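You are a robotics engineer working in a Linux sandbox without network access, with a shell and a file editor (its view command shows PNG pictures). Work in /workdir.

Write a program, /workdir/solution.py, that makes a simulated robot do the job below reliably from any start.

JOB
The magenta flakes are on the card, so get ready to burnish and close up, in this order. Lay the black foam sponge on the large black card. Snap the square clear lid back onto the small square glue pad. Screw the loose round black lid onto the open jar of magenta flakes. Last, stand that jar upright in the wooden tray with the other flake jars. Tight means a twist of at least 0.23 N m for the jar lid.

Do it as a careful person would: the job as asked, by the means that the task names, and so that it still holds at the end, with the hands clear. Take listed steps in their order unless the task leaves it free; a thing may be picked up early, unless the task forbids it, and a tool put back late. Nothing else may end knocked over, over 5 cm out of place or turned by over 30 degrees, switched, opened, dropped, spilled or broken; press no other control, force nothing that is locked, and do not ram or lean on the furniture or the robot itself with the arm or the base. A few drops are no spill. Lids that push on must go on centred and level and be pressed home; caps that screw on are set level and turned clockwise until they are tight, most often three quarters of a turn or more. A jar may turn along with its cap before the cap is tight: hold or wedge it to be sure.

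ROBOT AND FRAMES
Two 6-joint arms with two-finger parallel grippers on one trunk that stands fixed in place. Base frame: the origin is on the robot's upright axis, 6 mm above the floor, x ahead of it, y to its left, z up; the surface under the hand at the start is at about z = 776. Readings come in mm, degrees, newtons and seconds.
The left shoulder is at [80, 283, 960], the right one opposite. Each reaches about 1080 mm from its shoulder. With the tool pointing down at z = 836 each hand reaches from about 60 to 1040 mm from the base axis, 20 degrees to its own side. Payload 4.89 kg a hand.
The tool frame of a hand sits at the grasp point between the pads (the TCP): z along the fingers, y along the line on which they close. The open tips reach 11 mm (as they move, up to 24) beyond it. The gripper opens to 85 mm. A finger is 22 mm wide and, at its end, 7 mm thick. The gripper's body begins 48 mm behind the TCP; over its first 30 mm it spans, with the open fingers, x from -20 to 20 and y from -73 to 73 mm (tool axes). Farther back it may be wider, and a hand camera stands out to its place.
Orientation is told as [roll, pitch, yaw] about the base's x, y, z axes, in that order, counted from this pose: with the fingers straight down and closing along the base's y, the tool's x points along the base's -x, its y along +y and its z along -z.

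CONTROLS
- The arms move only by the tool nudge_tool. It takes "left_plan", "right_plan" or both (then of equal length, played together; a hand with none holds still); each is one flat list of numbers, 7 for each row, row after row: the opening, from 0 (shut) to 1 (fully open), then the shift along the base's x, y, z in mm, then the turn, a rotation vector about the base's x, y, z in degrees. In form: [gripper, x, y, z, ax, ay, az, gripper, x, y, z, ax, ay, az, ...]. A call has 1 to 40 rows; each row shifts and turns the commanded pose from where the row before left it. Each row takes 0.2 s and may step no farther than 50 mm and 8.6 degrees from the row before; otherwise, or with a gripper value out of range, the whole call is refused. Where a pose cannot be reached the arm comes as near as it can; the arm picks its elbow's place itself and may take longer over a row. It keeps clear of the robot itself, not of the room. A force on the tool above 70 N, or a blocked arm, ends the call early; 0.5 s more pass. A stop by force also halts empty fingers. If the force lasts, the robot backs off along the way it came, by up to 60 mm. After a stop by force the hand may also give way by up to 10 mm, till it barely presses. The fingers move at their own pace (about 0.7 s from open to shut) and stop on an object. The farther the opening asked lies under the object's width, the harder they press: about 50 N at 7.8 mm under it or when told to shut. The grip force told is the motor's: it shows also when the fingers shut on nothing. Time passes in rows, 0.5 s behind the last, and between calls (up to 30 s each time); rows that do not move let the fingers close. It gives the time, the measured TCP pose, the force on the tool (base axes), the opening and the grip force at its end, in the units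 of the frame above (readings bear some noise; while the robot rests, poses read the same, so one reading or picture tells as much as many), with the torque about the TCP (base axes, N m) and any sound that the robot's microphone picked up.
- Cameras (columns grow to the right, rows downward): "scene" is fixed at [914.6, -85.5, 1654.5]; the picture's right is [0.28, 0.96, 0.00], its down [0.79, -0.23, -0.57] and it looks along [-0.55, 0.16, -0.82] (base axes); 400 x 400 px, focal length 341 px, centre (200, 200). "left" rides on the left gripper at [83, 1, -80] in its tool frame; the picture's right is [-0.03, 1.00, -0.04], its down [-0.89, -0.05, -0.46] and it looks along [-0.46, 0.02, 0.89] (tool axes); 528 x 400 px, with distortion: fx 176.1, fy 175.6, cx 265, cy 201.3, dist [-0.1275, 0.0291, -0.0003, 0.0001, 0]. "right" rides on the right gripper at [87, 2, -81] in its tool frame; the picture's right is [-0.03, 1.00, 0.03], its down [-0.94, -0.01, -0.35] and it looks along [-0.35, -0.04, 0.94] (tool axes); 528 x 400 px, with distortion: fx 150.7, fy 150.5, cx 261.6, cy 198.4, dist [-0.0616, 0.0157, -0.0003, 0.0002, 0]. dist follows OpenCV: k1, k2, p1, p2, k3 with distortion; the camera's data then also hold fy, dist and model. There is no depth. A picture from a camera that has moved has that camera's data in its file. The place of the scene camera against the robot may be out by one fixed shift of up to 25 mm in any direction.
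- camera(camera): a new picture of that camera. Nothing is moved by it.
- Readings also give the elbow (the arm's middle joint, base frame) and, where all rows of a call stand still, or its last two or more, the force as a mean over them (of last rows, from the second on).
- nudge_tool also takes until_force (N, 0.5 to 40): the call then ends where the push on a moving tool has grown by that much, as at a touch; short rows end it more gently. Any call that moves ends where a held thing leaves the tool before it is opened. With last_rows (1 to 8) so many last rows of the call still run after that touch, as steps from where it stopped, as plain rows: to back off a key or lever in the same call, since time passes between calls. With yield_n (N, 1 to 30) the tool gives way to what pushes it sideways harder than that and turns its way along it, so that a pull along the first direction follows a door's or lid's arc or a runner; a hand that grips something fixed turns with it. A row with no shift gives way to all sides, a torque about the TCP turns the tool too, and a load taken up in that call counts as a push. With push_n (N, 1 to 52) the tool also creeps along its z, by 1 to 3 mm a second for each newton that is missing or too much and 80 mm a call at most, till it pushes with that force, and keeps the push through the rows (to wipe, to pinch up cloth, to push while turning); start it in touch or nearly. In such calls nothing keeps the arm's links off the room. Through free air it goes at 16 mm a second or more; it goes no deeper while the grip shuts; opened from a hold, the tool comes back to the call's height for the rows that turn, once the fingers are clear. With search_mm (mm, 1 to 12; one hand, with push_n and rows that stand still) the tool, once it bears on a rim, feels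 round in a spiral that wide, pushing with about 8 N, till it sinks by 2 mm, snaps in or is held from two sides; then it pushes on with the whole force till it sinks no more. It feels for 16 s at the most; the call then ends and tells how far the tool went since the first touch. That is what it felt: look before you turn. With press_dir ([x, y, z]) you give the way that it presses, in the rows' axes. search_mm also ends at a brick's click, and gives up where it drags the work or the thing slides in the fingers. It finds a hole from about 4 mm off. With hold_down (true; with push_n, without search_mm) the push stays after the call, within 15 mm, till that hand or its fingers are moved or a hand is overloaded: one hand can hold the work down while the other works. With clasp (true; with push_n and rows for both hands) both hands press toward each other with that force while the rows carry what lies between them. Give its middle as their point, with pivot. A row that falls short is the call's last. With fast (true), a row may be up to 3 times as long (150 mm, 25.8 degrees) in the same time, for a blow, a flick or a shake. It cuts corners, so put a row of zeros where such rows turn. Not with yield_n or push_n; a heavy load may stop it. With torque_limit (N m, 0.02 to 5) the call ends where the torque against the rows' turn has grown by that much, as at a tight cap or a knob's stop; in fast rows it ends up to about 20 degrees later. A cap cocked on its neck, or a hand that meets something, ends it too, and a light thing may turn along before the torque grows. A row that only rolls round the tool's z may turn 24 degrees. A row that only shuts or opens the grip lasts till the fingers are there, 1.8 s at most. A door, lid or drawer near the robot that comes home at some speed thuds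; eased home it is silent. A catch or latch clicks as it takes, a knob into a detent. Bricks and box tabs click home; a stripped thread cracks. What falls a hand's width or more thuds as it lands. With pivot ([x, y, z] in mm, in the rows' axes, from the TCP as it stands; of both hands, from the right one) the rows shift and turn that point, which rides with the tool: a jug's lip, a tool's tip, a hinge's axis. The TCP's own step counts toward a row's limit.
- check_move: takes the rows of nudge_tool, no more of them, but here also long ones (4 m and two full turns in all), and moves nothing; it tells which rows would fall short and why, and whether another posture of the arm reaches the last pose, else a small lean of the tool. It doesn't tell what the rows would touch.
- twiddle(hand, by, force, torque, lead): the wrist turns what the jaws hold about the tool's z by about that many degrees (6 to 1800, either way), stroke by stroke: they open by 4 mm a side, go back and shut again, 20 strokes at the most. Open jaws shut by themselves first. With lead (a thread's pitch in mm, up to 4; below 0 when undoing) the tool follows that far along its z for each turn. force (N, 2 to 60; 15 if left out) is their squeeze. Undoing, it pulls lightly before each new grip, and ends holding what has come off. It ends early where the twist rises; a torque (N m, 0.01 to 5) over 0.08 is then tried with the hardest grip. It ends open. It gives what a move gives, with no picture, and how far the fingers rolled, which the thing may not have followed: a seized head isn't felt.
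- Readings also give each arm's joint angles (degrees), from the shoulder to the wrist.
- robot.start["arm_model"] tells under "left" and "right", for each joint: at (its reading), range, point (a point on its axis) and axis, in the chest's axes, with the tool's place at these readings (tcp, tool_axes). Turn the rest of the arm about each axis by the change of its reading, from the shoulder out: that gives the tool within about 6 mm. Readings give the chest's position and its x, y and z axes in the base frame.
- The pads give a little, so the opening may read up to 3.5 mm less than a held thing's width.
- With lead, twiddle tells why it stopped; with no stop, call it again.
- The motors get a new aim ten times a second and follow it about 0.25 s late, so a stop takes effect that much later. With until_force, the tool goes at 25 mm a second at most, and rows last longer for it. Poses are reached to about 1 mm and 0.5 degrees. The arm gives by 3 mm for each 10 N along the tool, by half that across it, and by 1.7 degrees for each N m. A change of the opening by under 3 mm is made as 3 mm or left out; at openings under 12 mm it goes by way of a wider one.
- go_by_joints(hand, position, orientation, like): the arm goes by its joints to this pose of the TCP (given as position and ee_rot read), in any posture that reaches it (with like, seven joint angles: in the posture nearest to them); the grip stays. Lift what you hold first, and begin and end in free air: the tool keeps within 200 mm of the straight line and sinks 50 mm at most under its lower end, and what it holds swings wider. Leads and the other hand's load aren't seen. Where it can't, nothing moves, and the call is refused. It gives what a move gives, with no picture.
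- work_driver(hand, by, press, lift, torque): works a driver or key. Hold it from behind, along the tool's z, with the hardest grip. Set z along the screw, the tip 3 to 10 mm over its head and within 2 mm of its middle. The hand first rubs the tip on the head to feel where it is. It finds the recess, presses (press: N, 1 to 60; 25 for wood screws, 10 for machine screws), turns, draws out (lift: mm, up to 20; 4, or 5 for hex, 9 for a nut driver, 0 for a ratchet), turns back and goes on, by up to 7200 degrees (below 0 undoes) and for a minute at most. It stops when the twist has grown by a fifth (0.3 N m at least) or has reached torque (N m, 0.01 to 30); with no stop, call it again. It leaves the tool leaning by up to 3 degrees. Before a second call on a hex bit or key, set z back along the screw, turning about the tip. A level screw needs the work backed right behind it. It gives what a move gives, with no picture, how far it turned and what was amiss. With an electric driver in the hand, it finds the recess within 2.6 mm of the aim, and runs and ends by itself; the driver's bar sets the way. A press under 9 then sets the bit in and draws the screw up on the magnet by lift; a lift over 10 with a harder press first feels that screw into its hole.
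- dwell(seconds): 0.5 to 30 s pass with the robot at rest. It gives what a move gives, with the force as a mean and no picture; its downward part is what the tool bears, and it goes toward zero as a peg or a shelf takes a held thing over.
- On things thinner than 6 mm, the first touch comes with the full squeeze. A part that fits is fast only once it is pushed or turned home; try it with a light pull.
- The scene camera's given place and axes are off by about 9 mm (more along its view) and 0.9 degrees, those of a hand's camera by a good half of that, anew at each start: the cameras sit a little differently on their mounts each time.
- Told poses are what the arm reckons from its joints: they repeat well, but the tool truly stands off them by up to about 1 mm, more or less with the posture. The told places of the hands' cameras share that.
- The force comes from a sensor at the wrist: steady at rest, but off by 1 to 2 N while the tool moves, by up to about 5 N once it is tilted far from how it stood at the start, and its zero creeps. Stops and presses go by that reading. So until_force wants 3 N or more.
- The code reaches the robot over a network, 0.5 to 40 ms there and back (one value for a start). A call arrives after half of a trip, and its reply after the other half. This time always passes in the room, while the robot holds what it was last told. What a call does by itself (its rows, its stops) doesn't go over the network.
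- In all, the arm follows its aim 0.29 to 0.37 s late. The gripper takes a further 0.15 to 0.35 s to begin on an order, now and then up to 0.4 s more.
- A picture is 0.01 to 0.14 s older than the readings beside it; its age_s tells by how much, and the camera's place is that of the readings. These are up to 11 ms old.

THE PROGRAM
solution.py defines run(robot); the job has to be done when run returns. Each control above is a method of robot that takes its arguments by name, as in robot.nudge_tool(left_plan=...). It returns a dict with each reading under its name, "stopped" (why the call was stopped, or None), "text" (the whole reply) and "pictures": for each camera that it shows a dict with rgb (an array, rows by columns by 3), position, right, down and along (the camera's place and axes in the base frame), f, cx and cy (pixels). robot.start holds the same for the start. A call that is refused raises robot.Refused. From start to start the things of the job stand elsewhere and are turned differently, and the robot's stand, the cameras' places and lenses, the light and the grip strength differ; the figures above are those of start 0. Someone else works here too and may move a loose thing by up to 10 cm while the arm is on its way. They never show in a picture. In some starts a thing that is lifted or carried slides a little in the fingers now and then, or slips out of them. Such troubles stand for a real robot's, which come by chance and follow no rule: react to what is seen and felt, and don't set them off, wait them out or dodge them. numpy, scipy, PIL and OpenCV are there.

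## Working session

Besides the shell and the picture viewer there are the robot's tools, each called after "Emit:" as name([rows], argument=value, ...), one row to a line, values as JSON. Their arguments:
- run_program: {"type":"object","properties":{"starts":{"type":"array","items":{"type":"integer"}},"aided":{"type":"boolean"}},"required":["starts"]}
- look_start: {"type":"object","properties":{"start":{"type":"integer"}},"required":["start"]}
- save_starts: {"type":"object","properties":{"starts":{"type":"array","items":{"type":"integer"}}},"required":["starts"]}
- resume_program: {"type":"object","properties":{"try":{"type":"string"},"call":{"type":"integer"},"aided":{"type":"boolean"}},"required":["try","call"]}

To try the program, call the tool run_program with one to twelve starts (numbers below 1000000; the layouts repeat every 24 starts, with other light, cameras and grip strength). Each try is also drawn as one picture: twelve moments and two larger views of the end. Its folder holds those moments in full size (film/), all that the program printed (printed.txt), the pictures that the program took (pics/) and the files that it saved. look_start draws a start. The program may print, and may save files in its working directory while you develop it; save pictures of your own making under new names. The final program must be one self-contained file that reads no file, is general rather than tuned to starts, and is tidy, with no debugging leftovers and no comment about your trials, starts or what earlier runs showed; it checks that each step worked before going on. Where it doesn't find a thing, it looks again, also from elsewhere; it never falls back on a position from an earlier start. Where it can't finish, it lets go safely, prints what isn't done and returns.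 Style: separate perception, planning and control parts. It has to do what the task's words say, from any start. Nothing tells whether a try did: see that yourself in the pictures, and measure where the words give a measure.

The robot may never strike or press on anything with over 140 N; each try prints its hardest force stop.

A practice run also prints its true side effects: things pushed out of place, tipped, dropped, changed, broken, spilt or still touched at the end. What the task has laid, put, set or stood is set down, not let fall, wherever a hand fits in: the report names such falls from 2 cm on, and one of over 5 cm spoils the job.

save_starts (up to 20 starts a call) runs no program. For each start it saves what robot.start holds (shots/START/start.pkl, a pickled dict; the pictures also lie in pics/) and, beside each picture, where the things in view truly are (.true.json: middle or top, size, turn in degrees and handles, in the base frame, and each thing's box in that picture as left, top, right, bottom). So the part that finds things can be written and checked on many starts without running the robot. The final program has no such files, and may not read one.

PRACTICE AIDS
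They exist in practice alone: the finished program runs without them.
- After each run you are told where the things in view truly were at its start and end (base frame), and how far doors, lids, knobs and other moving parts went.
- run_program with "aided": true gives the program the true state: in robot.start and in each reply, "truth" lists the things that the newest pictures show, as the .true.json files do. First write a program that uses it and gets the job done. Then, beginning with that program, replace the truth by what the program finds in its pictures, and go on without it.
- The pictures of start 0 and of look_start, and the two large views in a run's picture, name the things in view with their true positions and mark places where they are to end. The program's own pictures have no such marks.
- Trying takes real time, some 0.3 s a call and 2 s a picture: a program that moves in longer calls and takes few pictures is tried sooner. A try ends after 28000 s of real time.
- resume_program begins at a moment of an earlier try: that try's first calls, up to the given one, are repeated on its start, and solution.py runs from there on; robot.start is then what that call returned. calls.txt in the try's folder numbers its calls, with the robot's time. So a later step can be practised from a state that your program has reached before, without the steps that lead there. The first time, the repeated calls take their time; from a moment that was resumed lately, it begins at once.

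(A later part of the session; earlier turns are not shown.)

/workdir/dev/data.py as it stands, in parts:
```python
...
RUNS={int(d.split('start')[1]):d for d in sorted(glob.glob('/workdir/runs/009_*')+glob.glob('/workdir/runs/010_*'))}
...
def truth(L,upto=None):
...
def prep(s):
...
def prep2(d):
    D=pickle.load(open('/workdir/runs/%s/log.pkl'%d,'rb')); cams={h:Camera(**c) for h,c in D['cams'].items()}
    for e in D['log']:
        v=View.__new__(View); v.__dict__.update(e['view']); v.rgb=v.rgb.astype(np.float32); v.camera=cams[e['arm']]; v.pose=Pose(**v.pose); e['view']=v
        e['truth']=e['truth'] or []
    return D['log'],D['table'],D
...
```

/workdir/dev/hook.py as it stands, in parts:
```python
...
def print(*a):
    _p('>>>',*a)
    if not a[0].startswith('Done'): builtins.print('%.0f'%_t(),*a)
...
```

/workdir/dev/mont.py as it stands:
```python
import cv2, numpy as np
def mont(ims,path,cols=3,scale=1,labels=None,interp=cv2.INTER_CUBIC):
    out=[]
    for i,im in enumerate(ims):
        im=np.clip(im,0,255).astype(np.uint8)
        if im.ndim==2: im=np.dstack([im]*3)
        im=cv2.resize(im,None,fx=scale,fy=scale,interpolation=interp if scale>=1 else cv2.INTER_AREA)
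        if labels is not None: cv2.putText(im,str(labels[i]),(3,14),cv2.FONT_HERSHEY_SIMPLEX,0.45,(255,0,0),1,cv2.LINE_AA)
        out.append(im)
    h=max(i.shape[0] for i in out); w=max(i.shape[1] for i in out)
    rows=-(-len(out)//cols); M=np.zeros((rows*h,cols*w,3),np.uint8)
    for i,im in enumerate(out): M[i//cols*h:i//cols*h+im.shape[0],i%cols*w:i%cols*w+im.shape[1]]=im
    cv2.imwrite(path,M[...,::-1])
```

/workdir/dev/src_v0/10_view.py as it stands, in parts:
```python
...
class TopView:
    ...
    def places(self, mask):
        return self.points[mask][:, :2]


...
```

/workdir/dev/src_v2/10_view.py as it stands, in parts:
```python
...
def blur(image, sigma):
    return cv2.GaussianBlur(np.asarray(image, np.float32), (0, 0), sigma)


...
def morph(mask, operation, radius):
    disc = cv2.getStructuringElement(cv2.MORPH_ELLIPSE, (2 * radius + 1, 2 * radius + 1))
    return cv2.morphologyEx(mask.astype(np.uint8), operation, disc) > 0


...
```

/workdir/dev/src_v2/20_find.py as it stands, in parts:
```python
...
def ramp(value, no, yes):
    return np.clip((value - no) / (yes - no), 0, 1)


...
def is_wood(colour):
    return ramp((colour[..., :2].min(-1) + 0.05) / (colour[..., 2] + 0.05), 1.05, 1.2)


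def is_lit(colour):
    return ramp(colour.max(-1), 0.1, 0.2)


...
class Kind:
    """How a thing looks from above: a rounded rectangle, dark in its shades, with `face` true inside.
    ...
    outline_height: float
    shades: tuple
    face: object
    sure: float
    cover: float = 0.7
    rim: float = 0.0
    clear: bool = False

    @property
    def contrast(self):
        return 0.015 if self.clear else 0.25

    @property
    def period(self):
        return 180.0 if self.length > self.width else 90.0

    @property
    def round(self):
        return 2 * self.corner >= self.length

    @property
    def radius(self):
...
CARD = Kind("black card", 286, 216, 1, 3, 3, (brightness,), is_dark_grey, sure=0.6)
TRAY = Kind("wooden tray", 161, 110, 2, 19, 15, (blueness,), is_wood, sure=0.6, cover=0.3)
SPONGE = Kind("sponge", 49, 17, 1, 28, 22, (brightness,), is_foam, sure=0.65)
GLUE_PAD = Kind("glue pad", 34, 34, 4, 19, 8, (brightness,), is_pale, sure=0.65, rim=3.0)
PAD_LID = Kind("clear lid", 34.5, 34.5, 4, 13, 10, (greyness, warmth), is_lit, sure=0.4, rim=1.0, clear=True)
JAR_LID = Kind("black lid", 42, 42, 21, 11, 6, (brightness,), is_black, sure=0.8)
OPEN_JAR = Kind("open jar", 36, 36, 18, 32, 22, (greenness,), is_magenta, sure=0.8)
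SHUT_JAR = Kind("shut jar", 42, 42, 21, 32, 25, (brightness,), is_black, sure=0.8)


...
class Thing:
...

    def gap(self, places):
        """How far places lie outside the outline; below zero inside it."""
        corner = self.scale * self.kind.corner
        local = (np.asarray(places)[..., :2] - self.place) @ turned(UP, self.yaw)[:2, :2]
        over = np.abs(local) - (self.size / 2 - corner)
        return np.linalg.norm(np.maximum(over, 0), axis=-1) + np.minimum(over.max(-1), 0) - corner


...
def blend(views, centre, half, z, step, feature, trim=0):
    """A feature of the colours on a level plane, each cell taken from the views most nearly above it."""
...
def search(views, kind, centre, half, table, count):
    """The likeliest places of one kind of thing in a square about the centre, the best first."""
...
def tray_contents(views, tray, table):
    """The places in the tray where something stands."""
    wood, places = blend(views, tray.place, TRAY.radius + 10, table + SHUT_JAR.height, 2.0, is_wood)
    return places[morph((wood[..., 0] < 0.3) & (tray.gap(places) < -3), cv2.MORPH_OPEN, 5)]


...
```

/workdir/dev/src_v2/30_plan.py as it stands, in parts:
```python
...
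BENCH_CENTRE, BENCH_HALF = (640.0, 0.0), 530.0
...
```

```bash
cd /workdir && cut -c1-215 runs/018_start4/debug.txt | grep -v "^ *[0-9.]* search" | sed -n '/locate  left open jar/,$p' | head -120; cat runs/019_start4/printed.txt | cut -c1-400
```

```text
 254.0 locate  left open jar -> [<open jar [456.  -24.3] y2.1 s0.997 q0.97>,V2] TRUE [455.0, -24.0, 802.0] y101.0 t0 [789.0, 816.0]
 262.1 locate  left black lid -> [<black lid [383.7 -17.8] y5.8 s1.000 q0.97>,V2] TRUE [383.0, -18.0, 794.0] y-89.0 t0 [789.0, 800.0]
 274.1   play left 33 {'until_force': 4.0} stopped in row 23  | P([384.1 -17.5 809.3] -39.4 [ 0.4 -0. ]) F[-0.3  0.   1.2] tw-0.01 w56.4 sq0.0  
 274.1 touch  left P([383.7 -17.8 808.7] -39.2 [0. 0.]) 39.00 -> 0.29 
 278.8 take left black lid 789.03 -> None | P([384.6 -18.2 814.4] -39.4 [-0.2  0.3]) F[-0.6 -0.2  0. ] tw-0.04 w42.0 sq35.4  TRUE [383.0, -17.0, 795.0] y-89.0 t0 [789.0, 800.0]
 280.2   play left 2 {}  | P([384.3 -18.2 853. ] -39.4 [-0.2  0.3]) F[ 0.   0.1 -0.1] tw-0.02 w42.0 sq35.5  TRUE [383.0, -17.0, 833.0] y-89.0 t0 [828.0, 839.0]
 282.8   play left 8 {}  | P([527.9 -71.6 853.1] -35.0 [-0.1  0.1]) F[-1.  -0.1 -0.4] tw-0.03 w42.0 sq35.8  TRUE [527.0, -71.0, 833.0] y-84.0 t0 [827.0, 839.0]
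 282.8 is_in_place V1 <open jar [456.  -24.3] y2.1 s0.997 q0.97> 788.74 -> True 
 286.6   play left 14 {}  | P([456.7 -24.5 852.8] 74.8 [0.1 0.2]) F[-0.2  0.5 -0.1] tw-0.05 w42.0 sq35.5  TRUE [456.0, -25.0, 833.0] y26.0 t1 [827.0, 839.0]
 287.9   play left 1 {}  | P([456.4 -23.3 853. ] 74.7 [0.1 0.2]) F[-0.3  0.3 -0.2] tw-0.05 w42.0 sq35.4  TRUE [456.0, -25.0, 833.0] y26.0 t1 [827.0, 839.0]
 290.0   play left 24 {'until_force': 4.0} stopped in row 8 ( | P([456.5 -23.6 841.1] 74.7 [0.1 0.2]) F[-0.4  0.1  0.5] tw-0.01 w42.0 sq35.6  TRUE [456.0, -25.0, 821.0] y26.0 t1 [815.0, 827.0]
 290.0 lower_load  left -> 26.99 
 290.0 >>> Trouble while trying to screw the black lid onto the jar: the lid did not settle on the jar's neck.
 291.2   play left 1 {}  | P([456.4 -23.8 853. ] 74.7 [0.1 0.2]) F[-0.5 -0.1 -0.8] tw-0.04 w42.0 sq35.9  TRUE [456.0, -25.0, 833.0] y26.0 t1 [827.0, 839.0]
 295.2   play left 15 {}  | P([441.8  49.9 852.8] -39.6 [-0.3  0.5]) F[-0.7  0.1 -0.7] tw-0.03 w42.0 sq35.6  TRUE [441.0, 51.0, 833.0] y-89.0 t0 [828.0, 839.0]
 296.4   play left 1 {}  | P([443.5  49.2 852.8] -39.6 [-0.3  0.5]) F[-0.5  0.4 -0.3] tw-0.03 w42.0 sq36.0  TRUE [442.0, 50.0, 833.0] y-89.0 t0 [828.0, 839.0]
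 301.6   play left 24 {'until_force': 4.0} stopped in row 23  | P([443.3  48.8 814.5] -39.6 [-0.3  0.5]) F[-0.4  0.4  0.4] tw-0.03 w42.0 sq35.7  TRUE [442.0, 50.0, 795.0] y-89.0 t0 [789.0, 800.0]
 301.6 lower_load  left -> 0.39 
 316.7 locate  left open jar -> [<open jar [455.9 -24.1] y-1.4 s0.996 q0.97>,V2] TRUE [455.0, -24.0, 802.0] y101.0 t0 [789.0, 816.0]
 324.9 locate  left black lid -> [<black lid [443.   49.6] y2.7 s0.997 q0.96>,V2] TRUE [442.0, 50.0, 794.0] y-89.0 t0 [789.0, 800.0]
 336.9   play left 33 {'until_force': 4.0} stopped in row 23  | P([442.7  49.1 809.1] -27.5 [ 0.1 -0. ]) F[0.1 0.5 1.1] tw-0.01 w56.0 sq0.0  
 336.9 touch  left P([443.   49.6 808.7] -27.3 [0. 0.]) 39.00 -> 0.14 
 341.6 take left black lid 788.88 -> None | P([442.5  49.6 813.5] -27.5 [-0.4 -0.3]) F[-0.1 -0.1 -0.6] tw-0.05 w42.0 sq35.1  TRUE [442.0, 49.0, 795.0] y-89.0 t0 [789.0, 800.0]
 343.0   play left 2 {}  | P([442.3  49.2 853.2] -27.5 [-0.4 -0.3]) F[-0.4  0.3 -0.1] tw-0.02 w42.0 sq35.7  TRUE [442.0, 49.0, 834.0] y-89.0 t0 [829.0, 840.0]
 345.6   play left 8 {}  | P([528.7 -71.8 851.7] -35.1 [0.3 0. ]) F[-0.3  0.9 -0.2] tw-0.03 w42.0 sq35.5  TRUE [528.0, -72.0, 833.0] y-96.0 t1 [827.0, 839.0]
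 346.8   play left 1 {}  | P([527.6 -71.1 852.8] -35.6 [-0.2 -0.1]) F[-0.7 -0.1  0.3] tw-0.05 w42.0 sq35.7  TRUE [527.0, -71.0, 834.0] y-97.0 t0 [828.0, 839.0]
 346.8 is_in_place V1 <open jar [455.9 -24.1] y-1.4 s0.996 q0.97> 788.74 -> True 
 350.7   play left 14 {}  | P([456.5 -23.3 852.9] 74.9 [-0.2 -0.1]) F[-0.1  0.  -0.4] tw-0.05 w42.0 sq35.4  TRUE [456.0, -23.0, 834.0] y14.0 t1 [828.0, 840.0]
 351.9   play left 1 {}  | P([456.1 -24.5 851.5] 74.9 [-0.2 -0.1]) F[-0.3 -0.2 -0.1] tw-0.04 w42.0 sq35.4  TRUE [456.0, -25.0, 833.0] y14.0 t1 [827.0, 838.0]
 354.8   play left 24 {'until_force': 4.0} stopped in row 12  | P([456.1 -24.8 833.5] 74.9 [-0.2 -0.1]) F[-0.3  0.1  0.8] tw-0.05 w42.0 sq35.4  TRUE [456.0, -25.0, 815.0] y14.0 t0 [809.0, 820.0]
 354.8 lower_load  left -> 20.14 
 354.8 take left shut jar 788.74 -> None | P([456.1 -24.8 833.5] 74.9 [-0.2 -0.1]) F[-0.3  0.1  0.8] tw-0.05 w42.0 sq35.4  TRUE [456.0, -25.0, 803.0] y101.0 t0 [789.0, 816.0]
 356.0   play left 1 {'push_n': 25}  | P([456.4 -25.1 833.4] 74.9 [-0.2 -0.3]) F[-4.9  3.9 24.1] tw-0.04 w42.0 sq36.1  TRUE [456.0, -25.0, 802.0] y101.0 t0 [789.0, 816.0]
 359.4   play left 12 {'push_n': 25, 'torque_limit': 0.25}  | P([456.8 -25.4 831.9] -145.1 [-0.5 -0.5]) F[-1.4  2.5 25.1] tw-0.01 w42.0 sq35.9  TRUE [457.0, -26.0, 802.0] y99.0 t0 [789.0, 816.0]
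 361.4   play left 5 {}  | P([456.5 -24.9 832. ] -145.1 [-0.7 -0.4]) F[-0.4 -0.9  6. ] tw-0.03 w42.0 sq35.7  TRUE [456.0, -25.0, 803.0] y99.0 t0 [789.0, 816.0]
 362.6   play left 1 {}  | P([456.4 -24.5 832. ] -145.1 [-0.6 -0.3]) F[-0.6 -0.5  3.6] tw-0.02 w42.0 sq35.5  TRUE [456.0, -25.0, 803.0] y99.0 t0 [789.0, 816.0]
 373.4   play left 0 {}  | P([456.  -24.4 832.1] 74.9 [-0.  -0.1]) F[-0.7 -0.4 -0.2] tw-0.04 w41.6 sq36.0  TRUE [455.0, -25.0, 803.0] y99.0 t0 [789.0, 816.0]
 374.7   play left 1 {'push_n': 25}  | P([456.2 -24.6 832. ] 74.9 [-0.1 -0.3]) F[-4.4  1.5 25.2] tw-0.04 w41.6 sq35.8  TRUE [456.0, -25.0, 802.0] y99.0 t0 [789.0, 816.0]
 377.7   play left 8 {'push_n': 25, 'torque_limit': 0.25}  | P([457.1 -26.6 831.1] -74.7 [-0.3 -0.6]) F[-0.9 -2.1 24.9] tw-0.01 w41.6 sq36.0  TRUE [457.0, -26.0, 802.0] y69.0 t0 [789.0, 816.0]
 379.5   play left 4 {}  | P([456.6 -24.5 831.5] -75.2 [-0.  -0.7]) F[ 0.3 -1.7  8.3] tw0.00 w41.6 sq35.7  TRUE [457.0, -24.0, 803.0] y69.0 t0 [789.0, 816.0]
 380.9   play left 2 {}  | P([456.  -24.2 831.5] -75.2 [-0.  -0.6]) F[-0.7  0.5  3.8] tw-0.05 w41.6 sq35.5  TRUE [456.0, -24.0, 803.0] y69.0 t0 [789.0, 816.0]
 380.9 take left shut jar 788.74 -> None | P([456.  -24.2 831.5] -75.2 [-0.  -0.6]) F[-0.7  0.5  3.8] tw-0.05 w41.6 sq35.5  TRUE [456.0, -24.0, 803.0] y69.0 t0 [789.0, 816.0]
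 382.3   play left 2 {}  | P([455.8 -23.8 869.9] -75.2 [ 0.1 -0.7]) F[-0.8 -0.1 -1. ] tw-0.05 w41.6 sq35.3  TRUE [456.0, -23.0, 841.0] y69.0 t1 [827.0, 855.0]
 384.3   play left 5 {}  | P([451.6  52.3 870.2] -39.7 [0.3 0.2]) F[-0.6  0.  -0.9] tw-0.05 w41.6 sq36.0  TRUE [451.0, 53.0, 841.0] y104.0 t1 [828.0, 855.0]
 385.5   play left 1 {}  | P([452.   51.6 870. ] -40.3 [-0.2 -0.1]) F[-0.8 -0.1 -0.2] tw-0.02 w41.6 sq35.6  TRUE [451.0, 52.0, 841.0] y104.0 t0 [828.0, 855.0]
 393.8   play left 4 {}  | P([452.1  71.7 873.4] -39.8 [-30.2   0.2]) F[-1.  -0.4  0.2] tw-0.04 w41.6 sq35.7  TRUE [451.0, 58.0, 848.0] y107.0 t30 [825.0, 872.0]
 395.0   play left 1 {}  | P([451.8  71.7 872.4] -40.0 [-30.   -0.2]) F[-1.3 -0.3  0.1] tw-0.03 w41.6 sq35.6  TRUE [451.0, 58.0, 847.0] y106.0 t30 [824.0, 871.0]
 401.0   play right 11 {'until_force': 6.0}  | P([452.6  41.  844.9] -90.4 [60.1 -0.3]) F[ 1.9 -0.2 -1.2] tw0.03 w62.0 sq0.0  
 403.9   play left 1 {}  | P([452.4  71.7 872.7] -40.6 [-29.8  -0.3]) F[ 1.8 -0.3  0.4] tw0.12 w41.6 sq35.9  TRUE [452.0, 58.0, 847.0] y106.0 t30 [824.0, 871.0]
 405.1   play left 1 {}  | P([452.4  71.7 872.6] -42.4 [-29.9  -0.5]) F[ 2.6  0.9 -0.2] tw0.16 w41.6 sq35.7  TRUE [452.0, 58.0, 847.0] y106.0 t30 [824.0, 871.0]
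 406.3   play left 1 {}  | P([452.5  72.  872.4] -43.8 [-30.   -0.5]) F[1.5 0.  1.3] tw0.18 w41.6 sq36.4  TRUE [452.0, 58.0, 847.0] y106.0 t30 [824.0, 870.0]
 407.5   play left 1 {}  | P([452.4  71.8 872.7] -45.1 [-29.8  -0.4]) F[1.8 0.6 0.3] tw0.18 w41.6 sq36.1  TRUE [452.0, 58.0, 847.0] y106.0 t30 [824.0, 871.0]
 408.7   play left 1 {}  | P([452.3  71.7 872.2] -47.0 [-29.8  -0.5]) F[1.6 0.5 1.1] tw0.21 w41.6 sq35.7  TRUE [452.0, 58.0, 847.0] y106.0 t30 [824.0, 870.0]
 409.9   play left 1 {}  | P([452.2  72.1 872.6] -48.4 [-30.   -0.7]) F[1.9 0.1 0. ] tw0.25 w41.6 sq35.2  TRUE [452.0, 58.0, 847.0] y106.0 t30 [824.0, 871.0]
 411.1   play left 1 {}  | P([452.3  72.  872.4] -50.1 [-29.9  -0.5]) F[2.1 0.5 1.6] tw0.27 w41.6 sq35.6  TRUE [452.0, 58.0, 847.0] y106.0 t30 [824.0, 870.0]
 412.3   play left 1 {}  | P([452.5  71.8 872.2] -51.3 [-29.9  -0.5]) F[1.  0.2 2.5] tw0.28 w41.6 sq35.5  TRUE [452.0, 58.0, 847.0] y106.0 t30 [824.0, 870.0]
 413.6   play left 1 {}  | P([452.3  72.  872.3] -52.8 [-29.8  -0.6]) F[1.9 0.2 1.3] tw0.31 w41.6 sq36.0  TRUE [452.0, 58.0, 847.0] y106.0 t30 [824.0, 870.0]
 414.8   play left 1 {}  | P([452.5  71.8 872.4] -54.4 [-29.8  -0.4]) F[1.7 0.5 1.5] tw0.33 w41.6 sq35.8  TRUE [452.0, 58.0, 847.0] y105.0 t30 [824.0, 870.0]
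 416.0   play left 1 {}  | P([452.5  72.3 872.7] -55.7 [-30.   -0.5]) F[ 1.9 -0.8  0. ] tw0.37 w41.6 sq35.9  TRUE [452.0, 58.0, 847.0] y105.0 t30 [824.0, 871.0]
 417.2   play left 1 {}  | P([452.6  71.8 872.3] -57.4 [-29.7  -0.6]) F[2.  0.2 1.9] tw0.39 w41.6 sq35.9  TRUE [452.0, 58.0, 847.0] y105.0 t30 [824.0, 870.0]
 417.2 >>> The jar's lid is turned to 0.42 N m.
 428.6   play left 4 {}  | P([451.6  51.1 870.3] -58.2 [-0.4 -0. ]) F[-0.4  0.4 -0.2] tw-0.05 w41.6 sq35.6  TRUE [451.0, 51.0, 841.0] y102.0 t0 [828.0, 855.0]
 430.3   play left 3 {}  | P([451.9  52.7 870.4] -75.3 [ 0.2 -0.7]) F[-0.8  0.5 -0.1] tw-0.05 w41.6 sq35.9  TRUE [452.0, 53.0, 842.0] y85.0 t1 [828.0, 856.0]
 431.5   play left 1 {}  | P([452.1  51.7 870.4] -75.3 [ 0.2 -0.7]) F[-0.5  0.2 -0.4] tw-0.05 w41.6 sq35.8  TRUE [452.0, 52.0, 842.0] y85.0 t1 [828.0, 855.0]
 436.3   play left 24 {'until_force': 4.0} stopped in row 22  | P([452.2  52.1 831.5] -75.3 [ 0.2 -0.6]) F[-0.7 -0.1  0.1] tw-0.03 w41.6 sq36.3  TRUE [452.0, 53.0, 803.0] y85.0 t0 [789.0, 816.0]
 436.3 lower_load  left -> 0.00 
 439.2 >>> Done: screw the black lid onto the jar.
 450.1 locate  left wooden tray -> [<wooden tray [338.8 223.7] y70.0 s1.004 q0.86>,V2] TRUE [337.0, 225.0, 793.0] y-110.0 tNone 
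 450.1 holds_shut_jar V2 <wooden tray [338.8 223.7] y70.0 s1.004 q0.86> 788.74 -> False 
 450.1 tray_pose  <wooden tray [338.8 223.7] y70.0 s1.004 q0.86> A566 788.74 -> [P([315.6 193.  813.7] -41.6 [-0. -0.]),39.09] 
 458.9 locate  left shut jar -> [<shut jar [452.5  52.6] y0.9 s0.997 q0.96>,V2] TRUE [452.0, 53.0, 802.0] y85.0 t0 [789.0, 816.0]
 471.5   play left 33 {'until_force': 4.0} stopped in row 23  | P([452.2  52.5 809.1] -41.7 [-0.2  0.3]) F[-0.4 -0.2  1.1] tw-0.03 w56.4 sq0.1  
 471.5 touch  left P([452.5  52.6   0. ] -41.6 [-0. -0.]) 39.00 -> 0.11 
 474.7 take left shut jar 788.85 -> None | P([452.6  52.7 833. ] -41.7 [ 0.  -0.1]) F[-0.6  0.3  0. ] tw-0.05 w42.0 sq35.5  TRUE [452.0, 53.0, 803.0] y85.0 t0 [789.0, 816.0]
 476.1   play left 2 {}  | P([452.3  52.8 871. ] -41.7 [ 0.  -0.1]) F[-0.4  0.3 -1. ] tw-0.06 w42.0 sq35.7  TRUE [452.0, 53.0, 841.0] y85.0 t0 [827.0, 854.0]
 478.3   play left 6 {}  | P([382.9 138.5 872.2] -41.7 [ 0.  -0.1]) F[ 0.3  0.  -0.6] tw-0.06 w42.0 sq35.5  TRUE [382.0, 139.0, 842.0] y85.0 t0 [828.0, 855.0]
 479.5   play left 1 {}  | P([381.2 137.3 872.1] -41.2 [-0.2  0.3]) F[-0.3 -0.7 -0.6] tw-0.04 w42.0 sq35.1  TRUE [380.0, 138.0, 842.0] y86.0 t0 [828.0, 855.0]
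 479.5 is_bare_wood V1 [315.6 193. ] 788.74 -> True 
 481.6   play left 5 {}  | P([316.5 192.7 871.7] -41.7 [0.3 0. ]) F[-0.9  0.  -0.4] tw-0.05 w42.0 sq35.3  TRUE [316.0, 193.0, 841.0] y85.0 t0 [828.0, 855.0]
 482.8   play left 1 {}  | P([314.9 193.3 871.5] -41.7 [0.3 0. ]) F[-0.8 -0.2 -0.4] tw-0.05 w42.0 sq35.3  TRUE [315.0, 194.0, 841.0] y85.0 t0 [828.0, 855.0]
 487.5   play left 24 {'until_force': 4.0} stopped in row 21  | P([314.9 193.  836.9] -41.7 [0.3 0. ]) F[ 0.2  0.4 -0.1] tw-0.04 w42.0 sq35.7  TRUE [315.0, 194.0, 807.0] y85.0 t0 [793.0, 820.0]
 487.5 lower_load  left -> 4.01 
 502.0 locate  left wooden tray -> [<wooden tray [338.7 224. ] y69.9 s1.004 q0.87>,V2] TRUE [337.0, 225.0, 793.0] y-110.0 tNone 
 502.0 holds_shut_jar V2 <wooden tray [338.7 224. ] y69.9 s1.004 q0.87> 788.74 -> True 
 502.0 >>> Done: stand the jar in the tray.
 505.8 >>> The job is done.
 505.8 table 788.7 pictures 50 real 762
start 290.0 [456.4 -23.6 840.9] [-0.4  0.1  0.5] stopped in row 8 (left hand): the force on the tool changed by as much as was asked; the commanded pose now lies on the row's line, as far along as the tool got  [('jar', [455.0, -24.0, 802.0], 0), ('lid', [456.0, -25.0, 821.0], 1)]
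search 307.6 [455.2 -23.6 834.5] [-0.2 -2.5  8.3] None  [('jar', [455.0, -25.0, 802.0], 0), ('lid', [455.0, -25.0, 815.0], 0)]
["left joints allow a turn about the tool's z of: [280.0, -60.0]", 'the left tool went since the first touch: [-1.2, 0.0, -0.1]']
start 307.6 [455.2 -23.6 834.5] [-0.2 -2.5  8.3] None  [('jar', [455.0, -25.0, 802.0], 0), ('lid', [455.0, -25.0, 815.0], 0)]
search 324.5 [453.8 -22.9 834.2] [ 0.4 -2.   8.1] None  [('jar', [453.0, -24.0, 803.0], 0), ('lid', [453.0, -24.0, 815.0], 0)]
["left joints allow a turn about the tool's z of: [280.0, -60.0]", 'the left tool went since the first touch: [-1.4, 0.4, 0.0]']
```

```bash
cd /workdir/dev && cat > t_w.py <<'EOF'
from data import *
ims=[]
for d in ['018_start16','018_start4','018_start0','018_start6','018_start1','018_start2','018_start15']:
    L,z,D=prep2(d)
    idx=[i for i,e in enumerate(L) if 'stand_jar_in_tray' in e['by'] and 'locate' in e['by']]
    V=[L[i]['view'] for i in idx[:2]]
    T=truth(L)['tray']; tray=Thing(TRAY,np.array(T['centre'][:2]),T['yaw'])
    col,pl=blend(V,tray.place,110,z+32,1.0,lambda c:c)
    ins=tray.gap(pl)<-6
    w=is_wood(col); m=col.max(-1)
    print(d,'wood max pct',np.percentile(m[ins&(w>0.5)],[1,5,10,20,30,50,80]))
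    ims.append(np.clip(col*220,0,255)); ims.append(np.dstack([w*255,w*ramp(m,0.15,0.25)*255,w*ramp(m,0.25,0.35)*255]))
from PIL import Image
rows=[np.hstack(ims[0::2]),np.hstack(ims[1::2])]
Image.fromarray(np.vstack(rows).astype(np.uint8)).save('/workdir/dbg/a.png')
EOF
python t_w.py
```

```text
018_start16 wood max pct [0.19 0.31 0.38 0.49 0.59 0.74 0.86]
018_start4 wood max pct [0.09 0.21 0.28 0.34 0.42 0.53 0.64]
018_start0 wood max pct [0.18 0.26 0.31 0.41 0.5  0.63 0.74]
018_start6 wood max pct [0.12 0.21 0.27 0.37 0.46 0.61 0.74]
018_start1 wood max pct [0.11 0.23 0.31 0.43 0.53 0.67 0.81]
018_start2 wood max pct [0.14 0.23 0.3  0.37 0.45 0.6  0.72]
018_start15 wood max pct [0.17 0.31 0.38 0.54 0.63 0.78 0.91]
```

View /workdir/dbg/a.png

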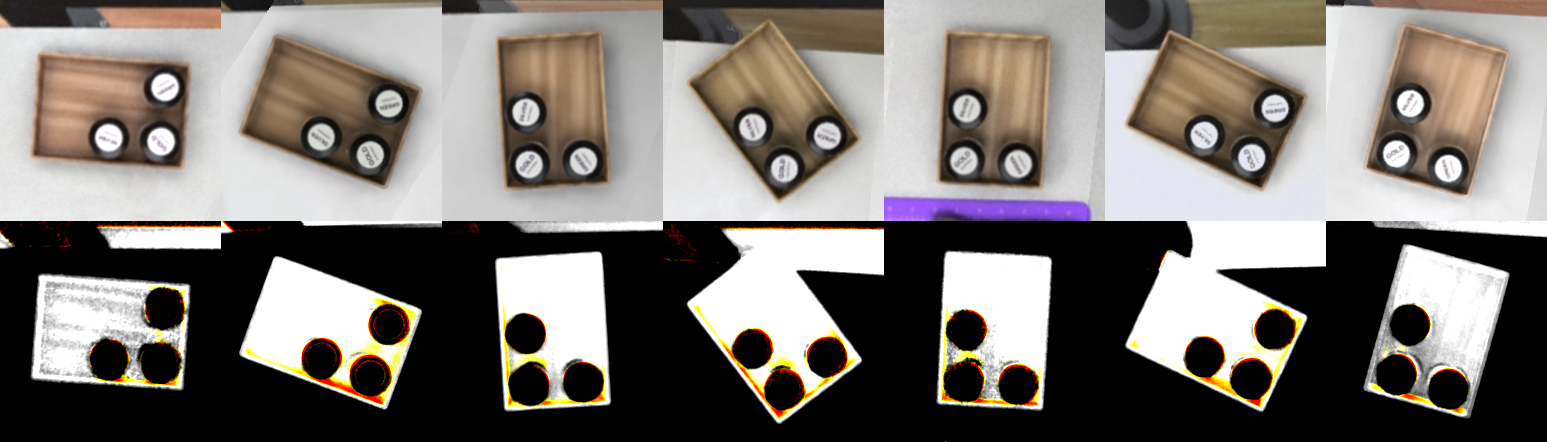

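```bash
cd /workdir && python - <<'EOF'
import re
p='src/20_find.py'; s=open(p).read()
s=s.replace('''    return ramp((colour[..., :2].min(-1) + 0.05) / (colour[..., 2] + 0.05), 1.05, 1.2)
''','''    red, green, blue = np.moveaxis(colour + 0.05, -1, 0)
    return ramp(red / blue, 1.12, 1.3) * ramp(green / blue, 0.9, 1.05) * is_lit(colour)
''')
s=s.replace("is_wood, sure=0.6, cover=0.3","is_wood, sure=0.55, cover=0.3").replace("is_lit, sure=0.4,","is_lit, sure=0.3,")
s=s.replace('''SHUT_JAR = Kind("shut jar", 42, 42, 21, 32, 25, (brightness,), is_black, sure=0.8)
''','''SHUT_PAD = replace(GLUE_PAD, name="covered glue pad")
SHUT_JAR = replace(JAR_LID, name="shut jar", height=32, outline_height=25)
''')
s=s.replace('''    def gap(self, places):
        """How far places lie''','''    @property
    def true_to_size(self):
        return abs(self.scale - 1) < 0.04 + 3 / self.kind.width

    def gap(self, places):
        """How far places lie''')
s=s.replace("return places[morph((wood[..., 0] < 0.3) & (tray.gap(places) < -3), cv2.MORPH_OPEN, 5)]","return places[morph((blur(wood[..., 0], 1.5) < 0.5) & (tray.gap(places) < -3), cv2.MORPH_OPEN, 6)]")
open(p,'w').write(s)
EOF
cd dev; cat > t_w.py <<'EOF'
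from data import *
ims=[]
for d in ['018_start16','018_start4','018_start0','018_start6','018_start1','018_start2','018_start15']:
    L,z,D=prep2(d)
    idx=[i for i,e in enumerate(L) if 'stand_jar_in_tray' in e['by'] and 'locate' in e['by']]
    V=[L[i]['view'] for i in idx[:2]]
    T=truth(L)['tray']; tray=Thing(TRAY,np.array(T['centre'][:2]),T['yaw'])
    print(d,search(V,TRAY,tray.place,35,z,1)[0].score,[(t.place,round(t.score,2)) for t in search([e['view'] for e in L[:16]],TRAY,BENCH_CENTRE,BENCH_HALF,z,3)],tray.place)
    col,pl=blend(V,tray.place,110,z+32,1.0,lambda c:c)
    im=np.clip(col*220,0,255)
    c=tray_contents(V,tray,z)
    for p in c:
        i,j=np.round(p-pl[0,0]).astype(int); im[i,j]=(0,255,0)
    ims.append(im)
from PIL import Image
Image.fromarray(np.hstack(ims).astype(np.uint8)).save('/workdir/dbg/a.png')
for s in sorted(RUNS):
    L,z=prep(s); T=truth(L)['tray']
    print(s,[(t.place,round(t.score,2)) for t in search([e['view'] for e in L if e['tag']=='survey' and 'view' in e],TRAY,BENCH_CENTRE,BENCH_HALF,z,3)],T['centre'])
EOF
python t_w.py; grep -h "locate" ../runs/018_*/debug.txt | sed -E 's/.*<([a-z ]+) \[.* s([0-9.]+) q.*/\1 \2/' | awk '{k=$1" "$2; if(NF==2)k=$1; v=$NF; a[k]=a[k]" "v} END{for(k in a) print k":"a[k]}'
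```

```text
018_start16 0.8348835959855602 [(array([304.78, 223.95]), 0.82), (array([ 882.28, -298.55]), 0.44), (array([158.12, 474.51]), 0.42)] [303. 224.]
018_start4 0.8581449977023196 [(array([338.39, 223.95]), 0.79), (array([ 934.23, -292.44]), 0.44), (array([ 182.56, -469.66]), 0.28)] [337. 225.]
018_start0 0.835297091736774 [(array([310.89, 327.84]), 0.75), (array([ 885.34, -326.05]), 0.45), (array([ 161.17, -481.88]), 0.36)] [311. 327.]
018_start6 0.6902514422233382 [(array([310.89, 398.12]), 0.66), (array([ 860.89, -387.16]), 0.5), (array([182.56, 468.39]), 0.27)] [308. 397.]
018_start1 0.8124346985213793 [(array([384.23, 373.67]), 0.62), (array([ 870.06, -353.55]), 0.52), (array([ 882.28, -206.88]), 0.38)] [388. 374.]
018_start2 0.7477737053718623 [(array([423.95, 370.62]), 0.7), (array([ 952.56, -390.22]), 0.44), (array([1093.12, -326.05]), 0.35)] [423. 369.]
018_start15 0.7970022763869096 [(array([332.28, 361.45]), 0.57), (array([ 760.06, -310.77]), 0.47), (array([ 876.17, -188.55]), 0.45)] [338. 361.]
0 [(array([310.89, 330.89]), 0.86), (array([ 793.67, -280.22]), 0.48), (array([ 934.23, -231.33]), 0.41)] [311.0, 327.0, 782.0]
2 [(array([427.01, 370.62]), 0.64), (array([ 952.56, -384.11]), 0.45), (array([ 292.56, -176.33]), 0.34)] [423.0, 369.0, 783.0]
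3 [(array([286.45, 138.39]), 0.52), (array([ 787.56, -338.27]), 0.44), (array([ 931.17, -295.49]), 0.41)] [284.0, 141.0, 792.0]
4 [(array([338.39, 223.95]), 0.83), (array([ 802.84, -301.61]), 0.5), (array([ 952.56, -216.05]), 0.39)] [337.0, 225.0, 798.0]
5 [(array([469.78, 254.51]), 0.83), (array([ 833.39, -329.11]), 0.5), (array([ 998.39, -298.55]), 0.34)] [474.0, 254.0, 793.0]
7 [(array([335.34, 223.95]), 0.8), (array([ 964.78, -222.16]), 0.51), (array([ 824.23, -277.16]), 0.5)] [335.0, 224.0, 793.0]
8 [(array([595.06, 367.56]), 0.72), (array([ 955.62, -451.33]), 0.46), (array([362.84, 107.84]), 0.4)] [593.0, 364.0, 788.0]
10 [(array([436.17, 272.84]), 0.82), (array([ 815.06, -338.27]), 0.49), (array([ 958.67, -292.44]), 0.39)] [436.0, 270.0, 785.0]
13 [(array([475.89, 312.56]), 0.86), (array([ 940.34, -307.72]), 0.45), (array([283.39, 135.34]), 0.35)] [476.0, 310.0, 799.0]
14 [(array([423.95, 453.12]), 0.74), (array([ 848.67, -310.77]), 0.48), (array([ 998.39, -222.16]), 0.42)] [423.0, 447.0, 786.0]
16 [(array([301.73, 223.95]), 0.88), (array([ 882.28, -292.44]), 0.52), (array([ 986.17, -188.55]), 0.28)] [303.0, 224.0, 789.0]
17 [(array([472.84, 373.67]), 0.86), (array([ 793.67, -402.44]), 0.47), (array([ 912.84, -292.44]), 0.46)] [473.0, 371.0, 782.0]
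wooden tray: 0.996 0.996 0.994 0.995 0.993 0.995 0.997 0.999 1.001 1.001 1.004 1.004 0.990 0.992
glue pad: 1.000 0.992 0.993 0.991 0.986 1.001 0.996 0.993
black lid: 0.998 0.988 1.005 1.002 0.990 1.004 0.988 1.153 1.153 1.152 1.151 1.150 1.000 0.997 0.991
sponge: 1.031 1.066 1.019 1.060 1.040 1.063 1.028 1.062 1.035 1.062 1.032 1.064 1.046 1.076 1.031 1.059
shut jar: 0.988 0.982 0.998 0.987 1.002 0.997 0.985
open jar: 0.971 0.966 0.979 0.975 0.970 0.985 0.965 0.805 0.805 0.806 0.809 0.804 0.997 0.996 0.979
clear lid: 1.011 1.000 1.003 0.993 0.995 1.010 1.006 1.002
```

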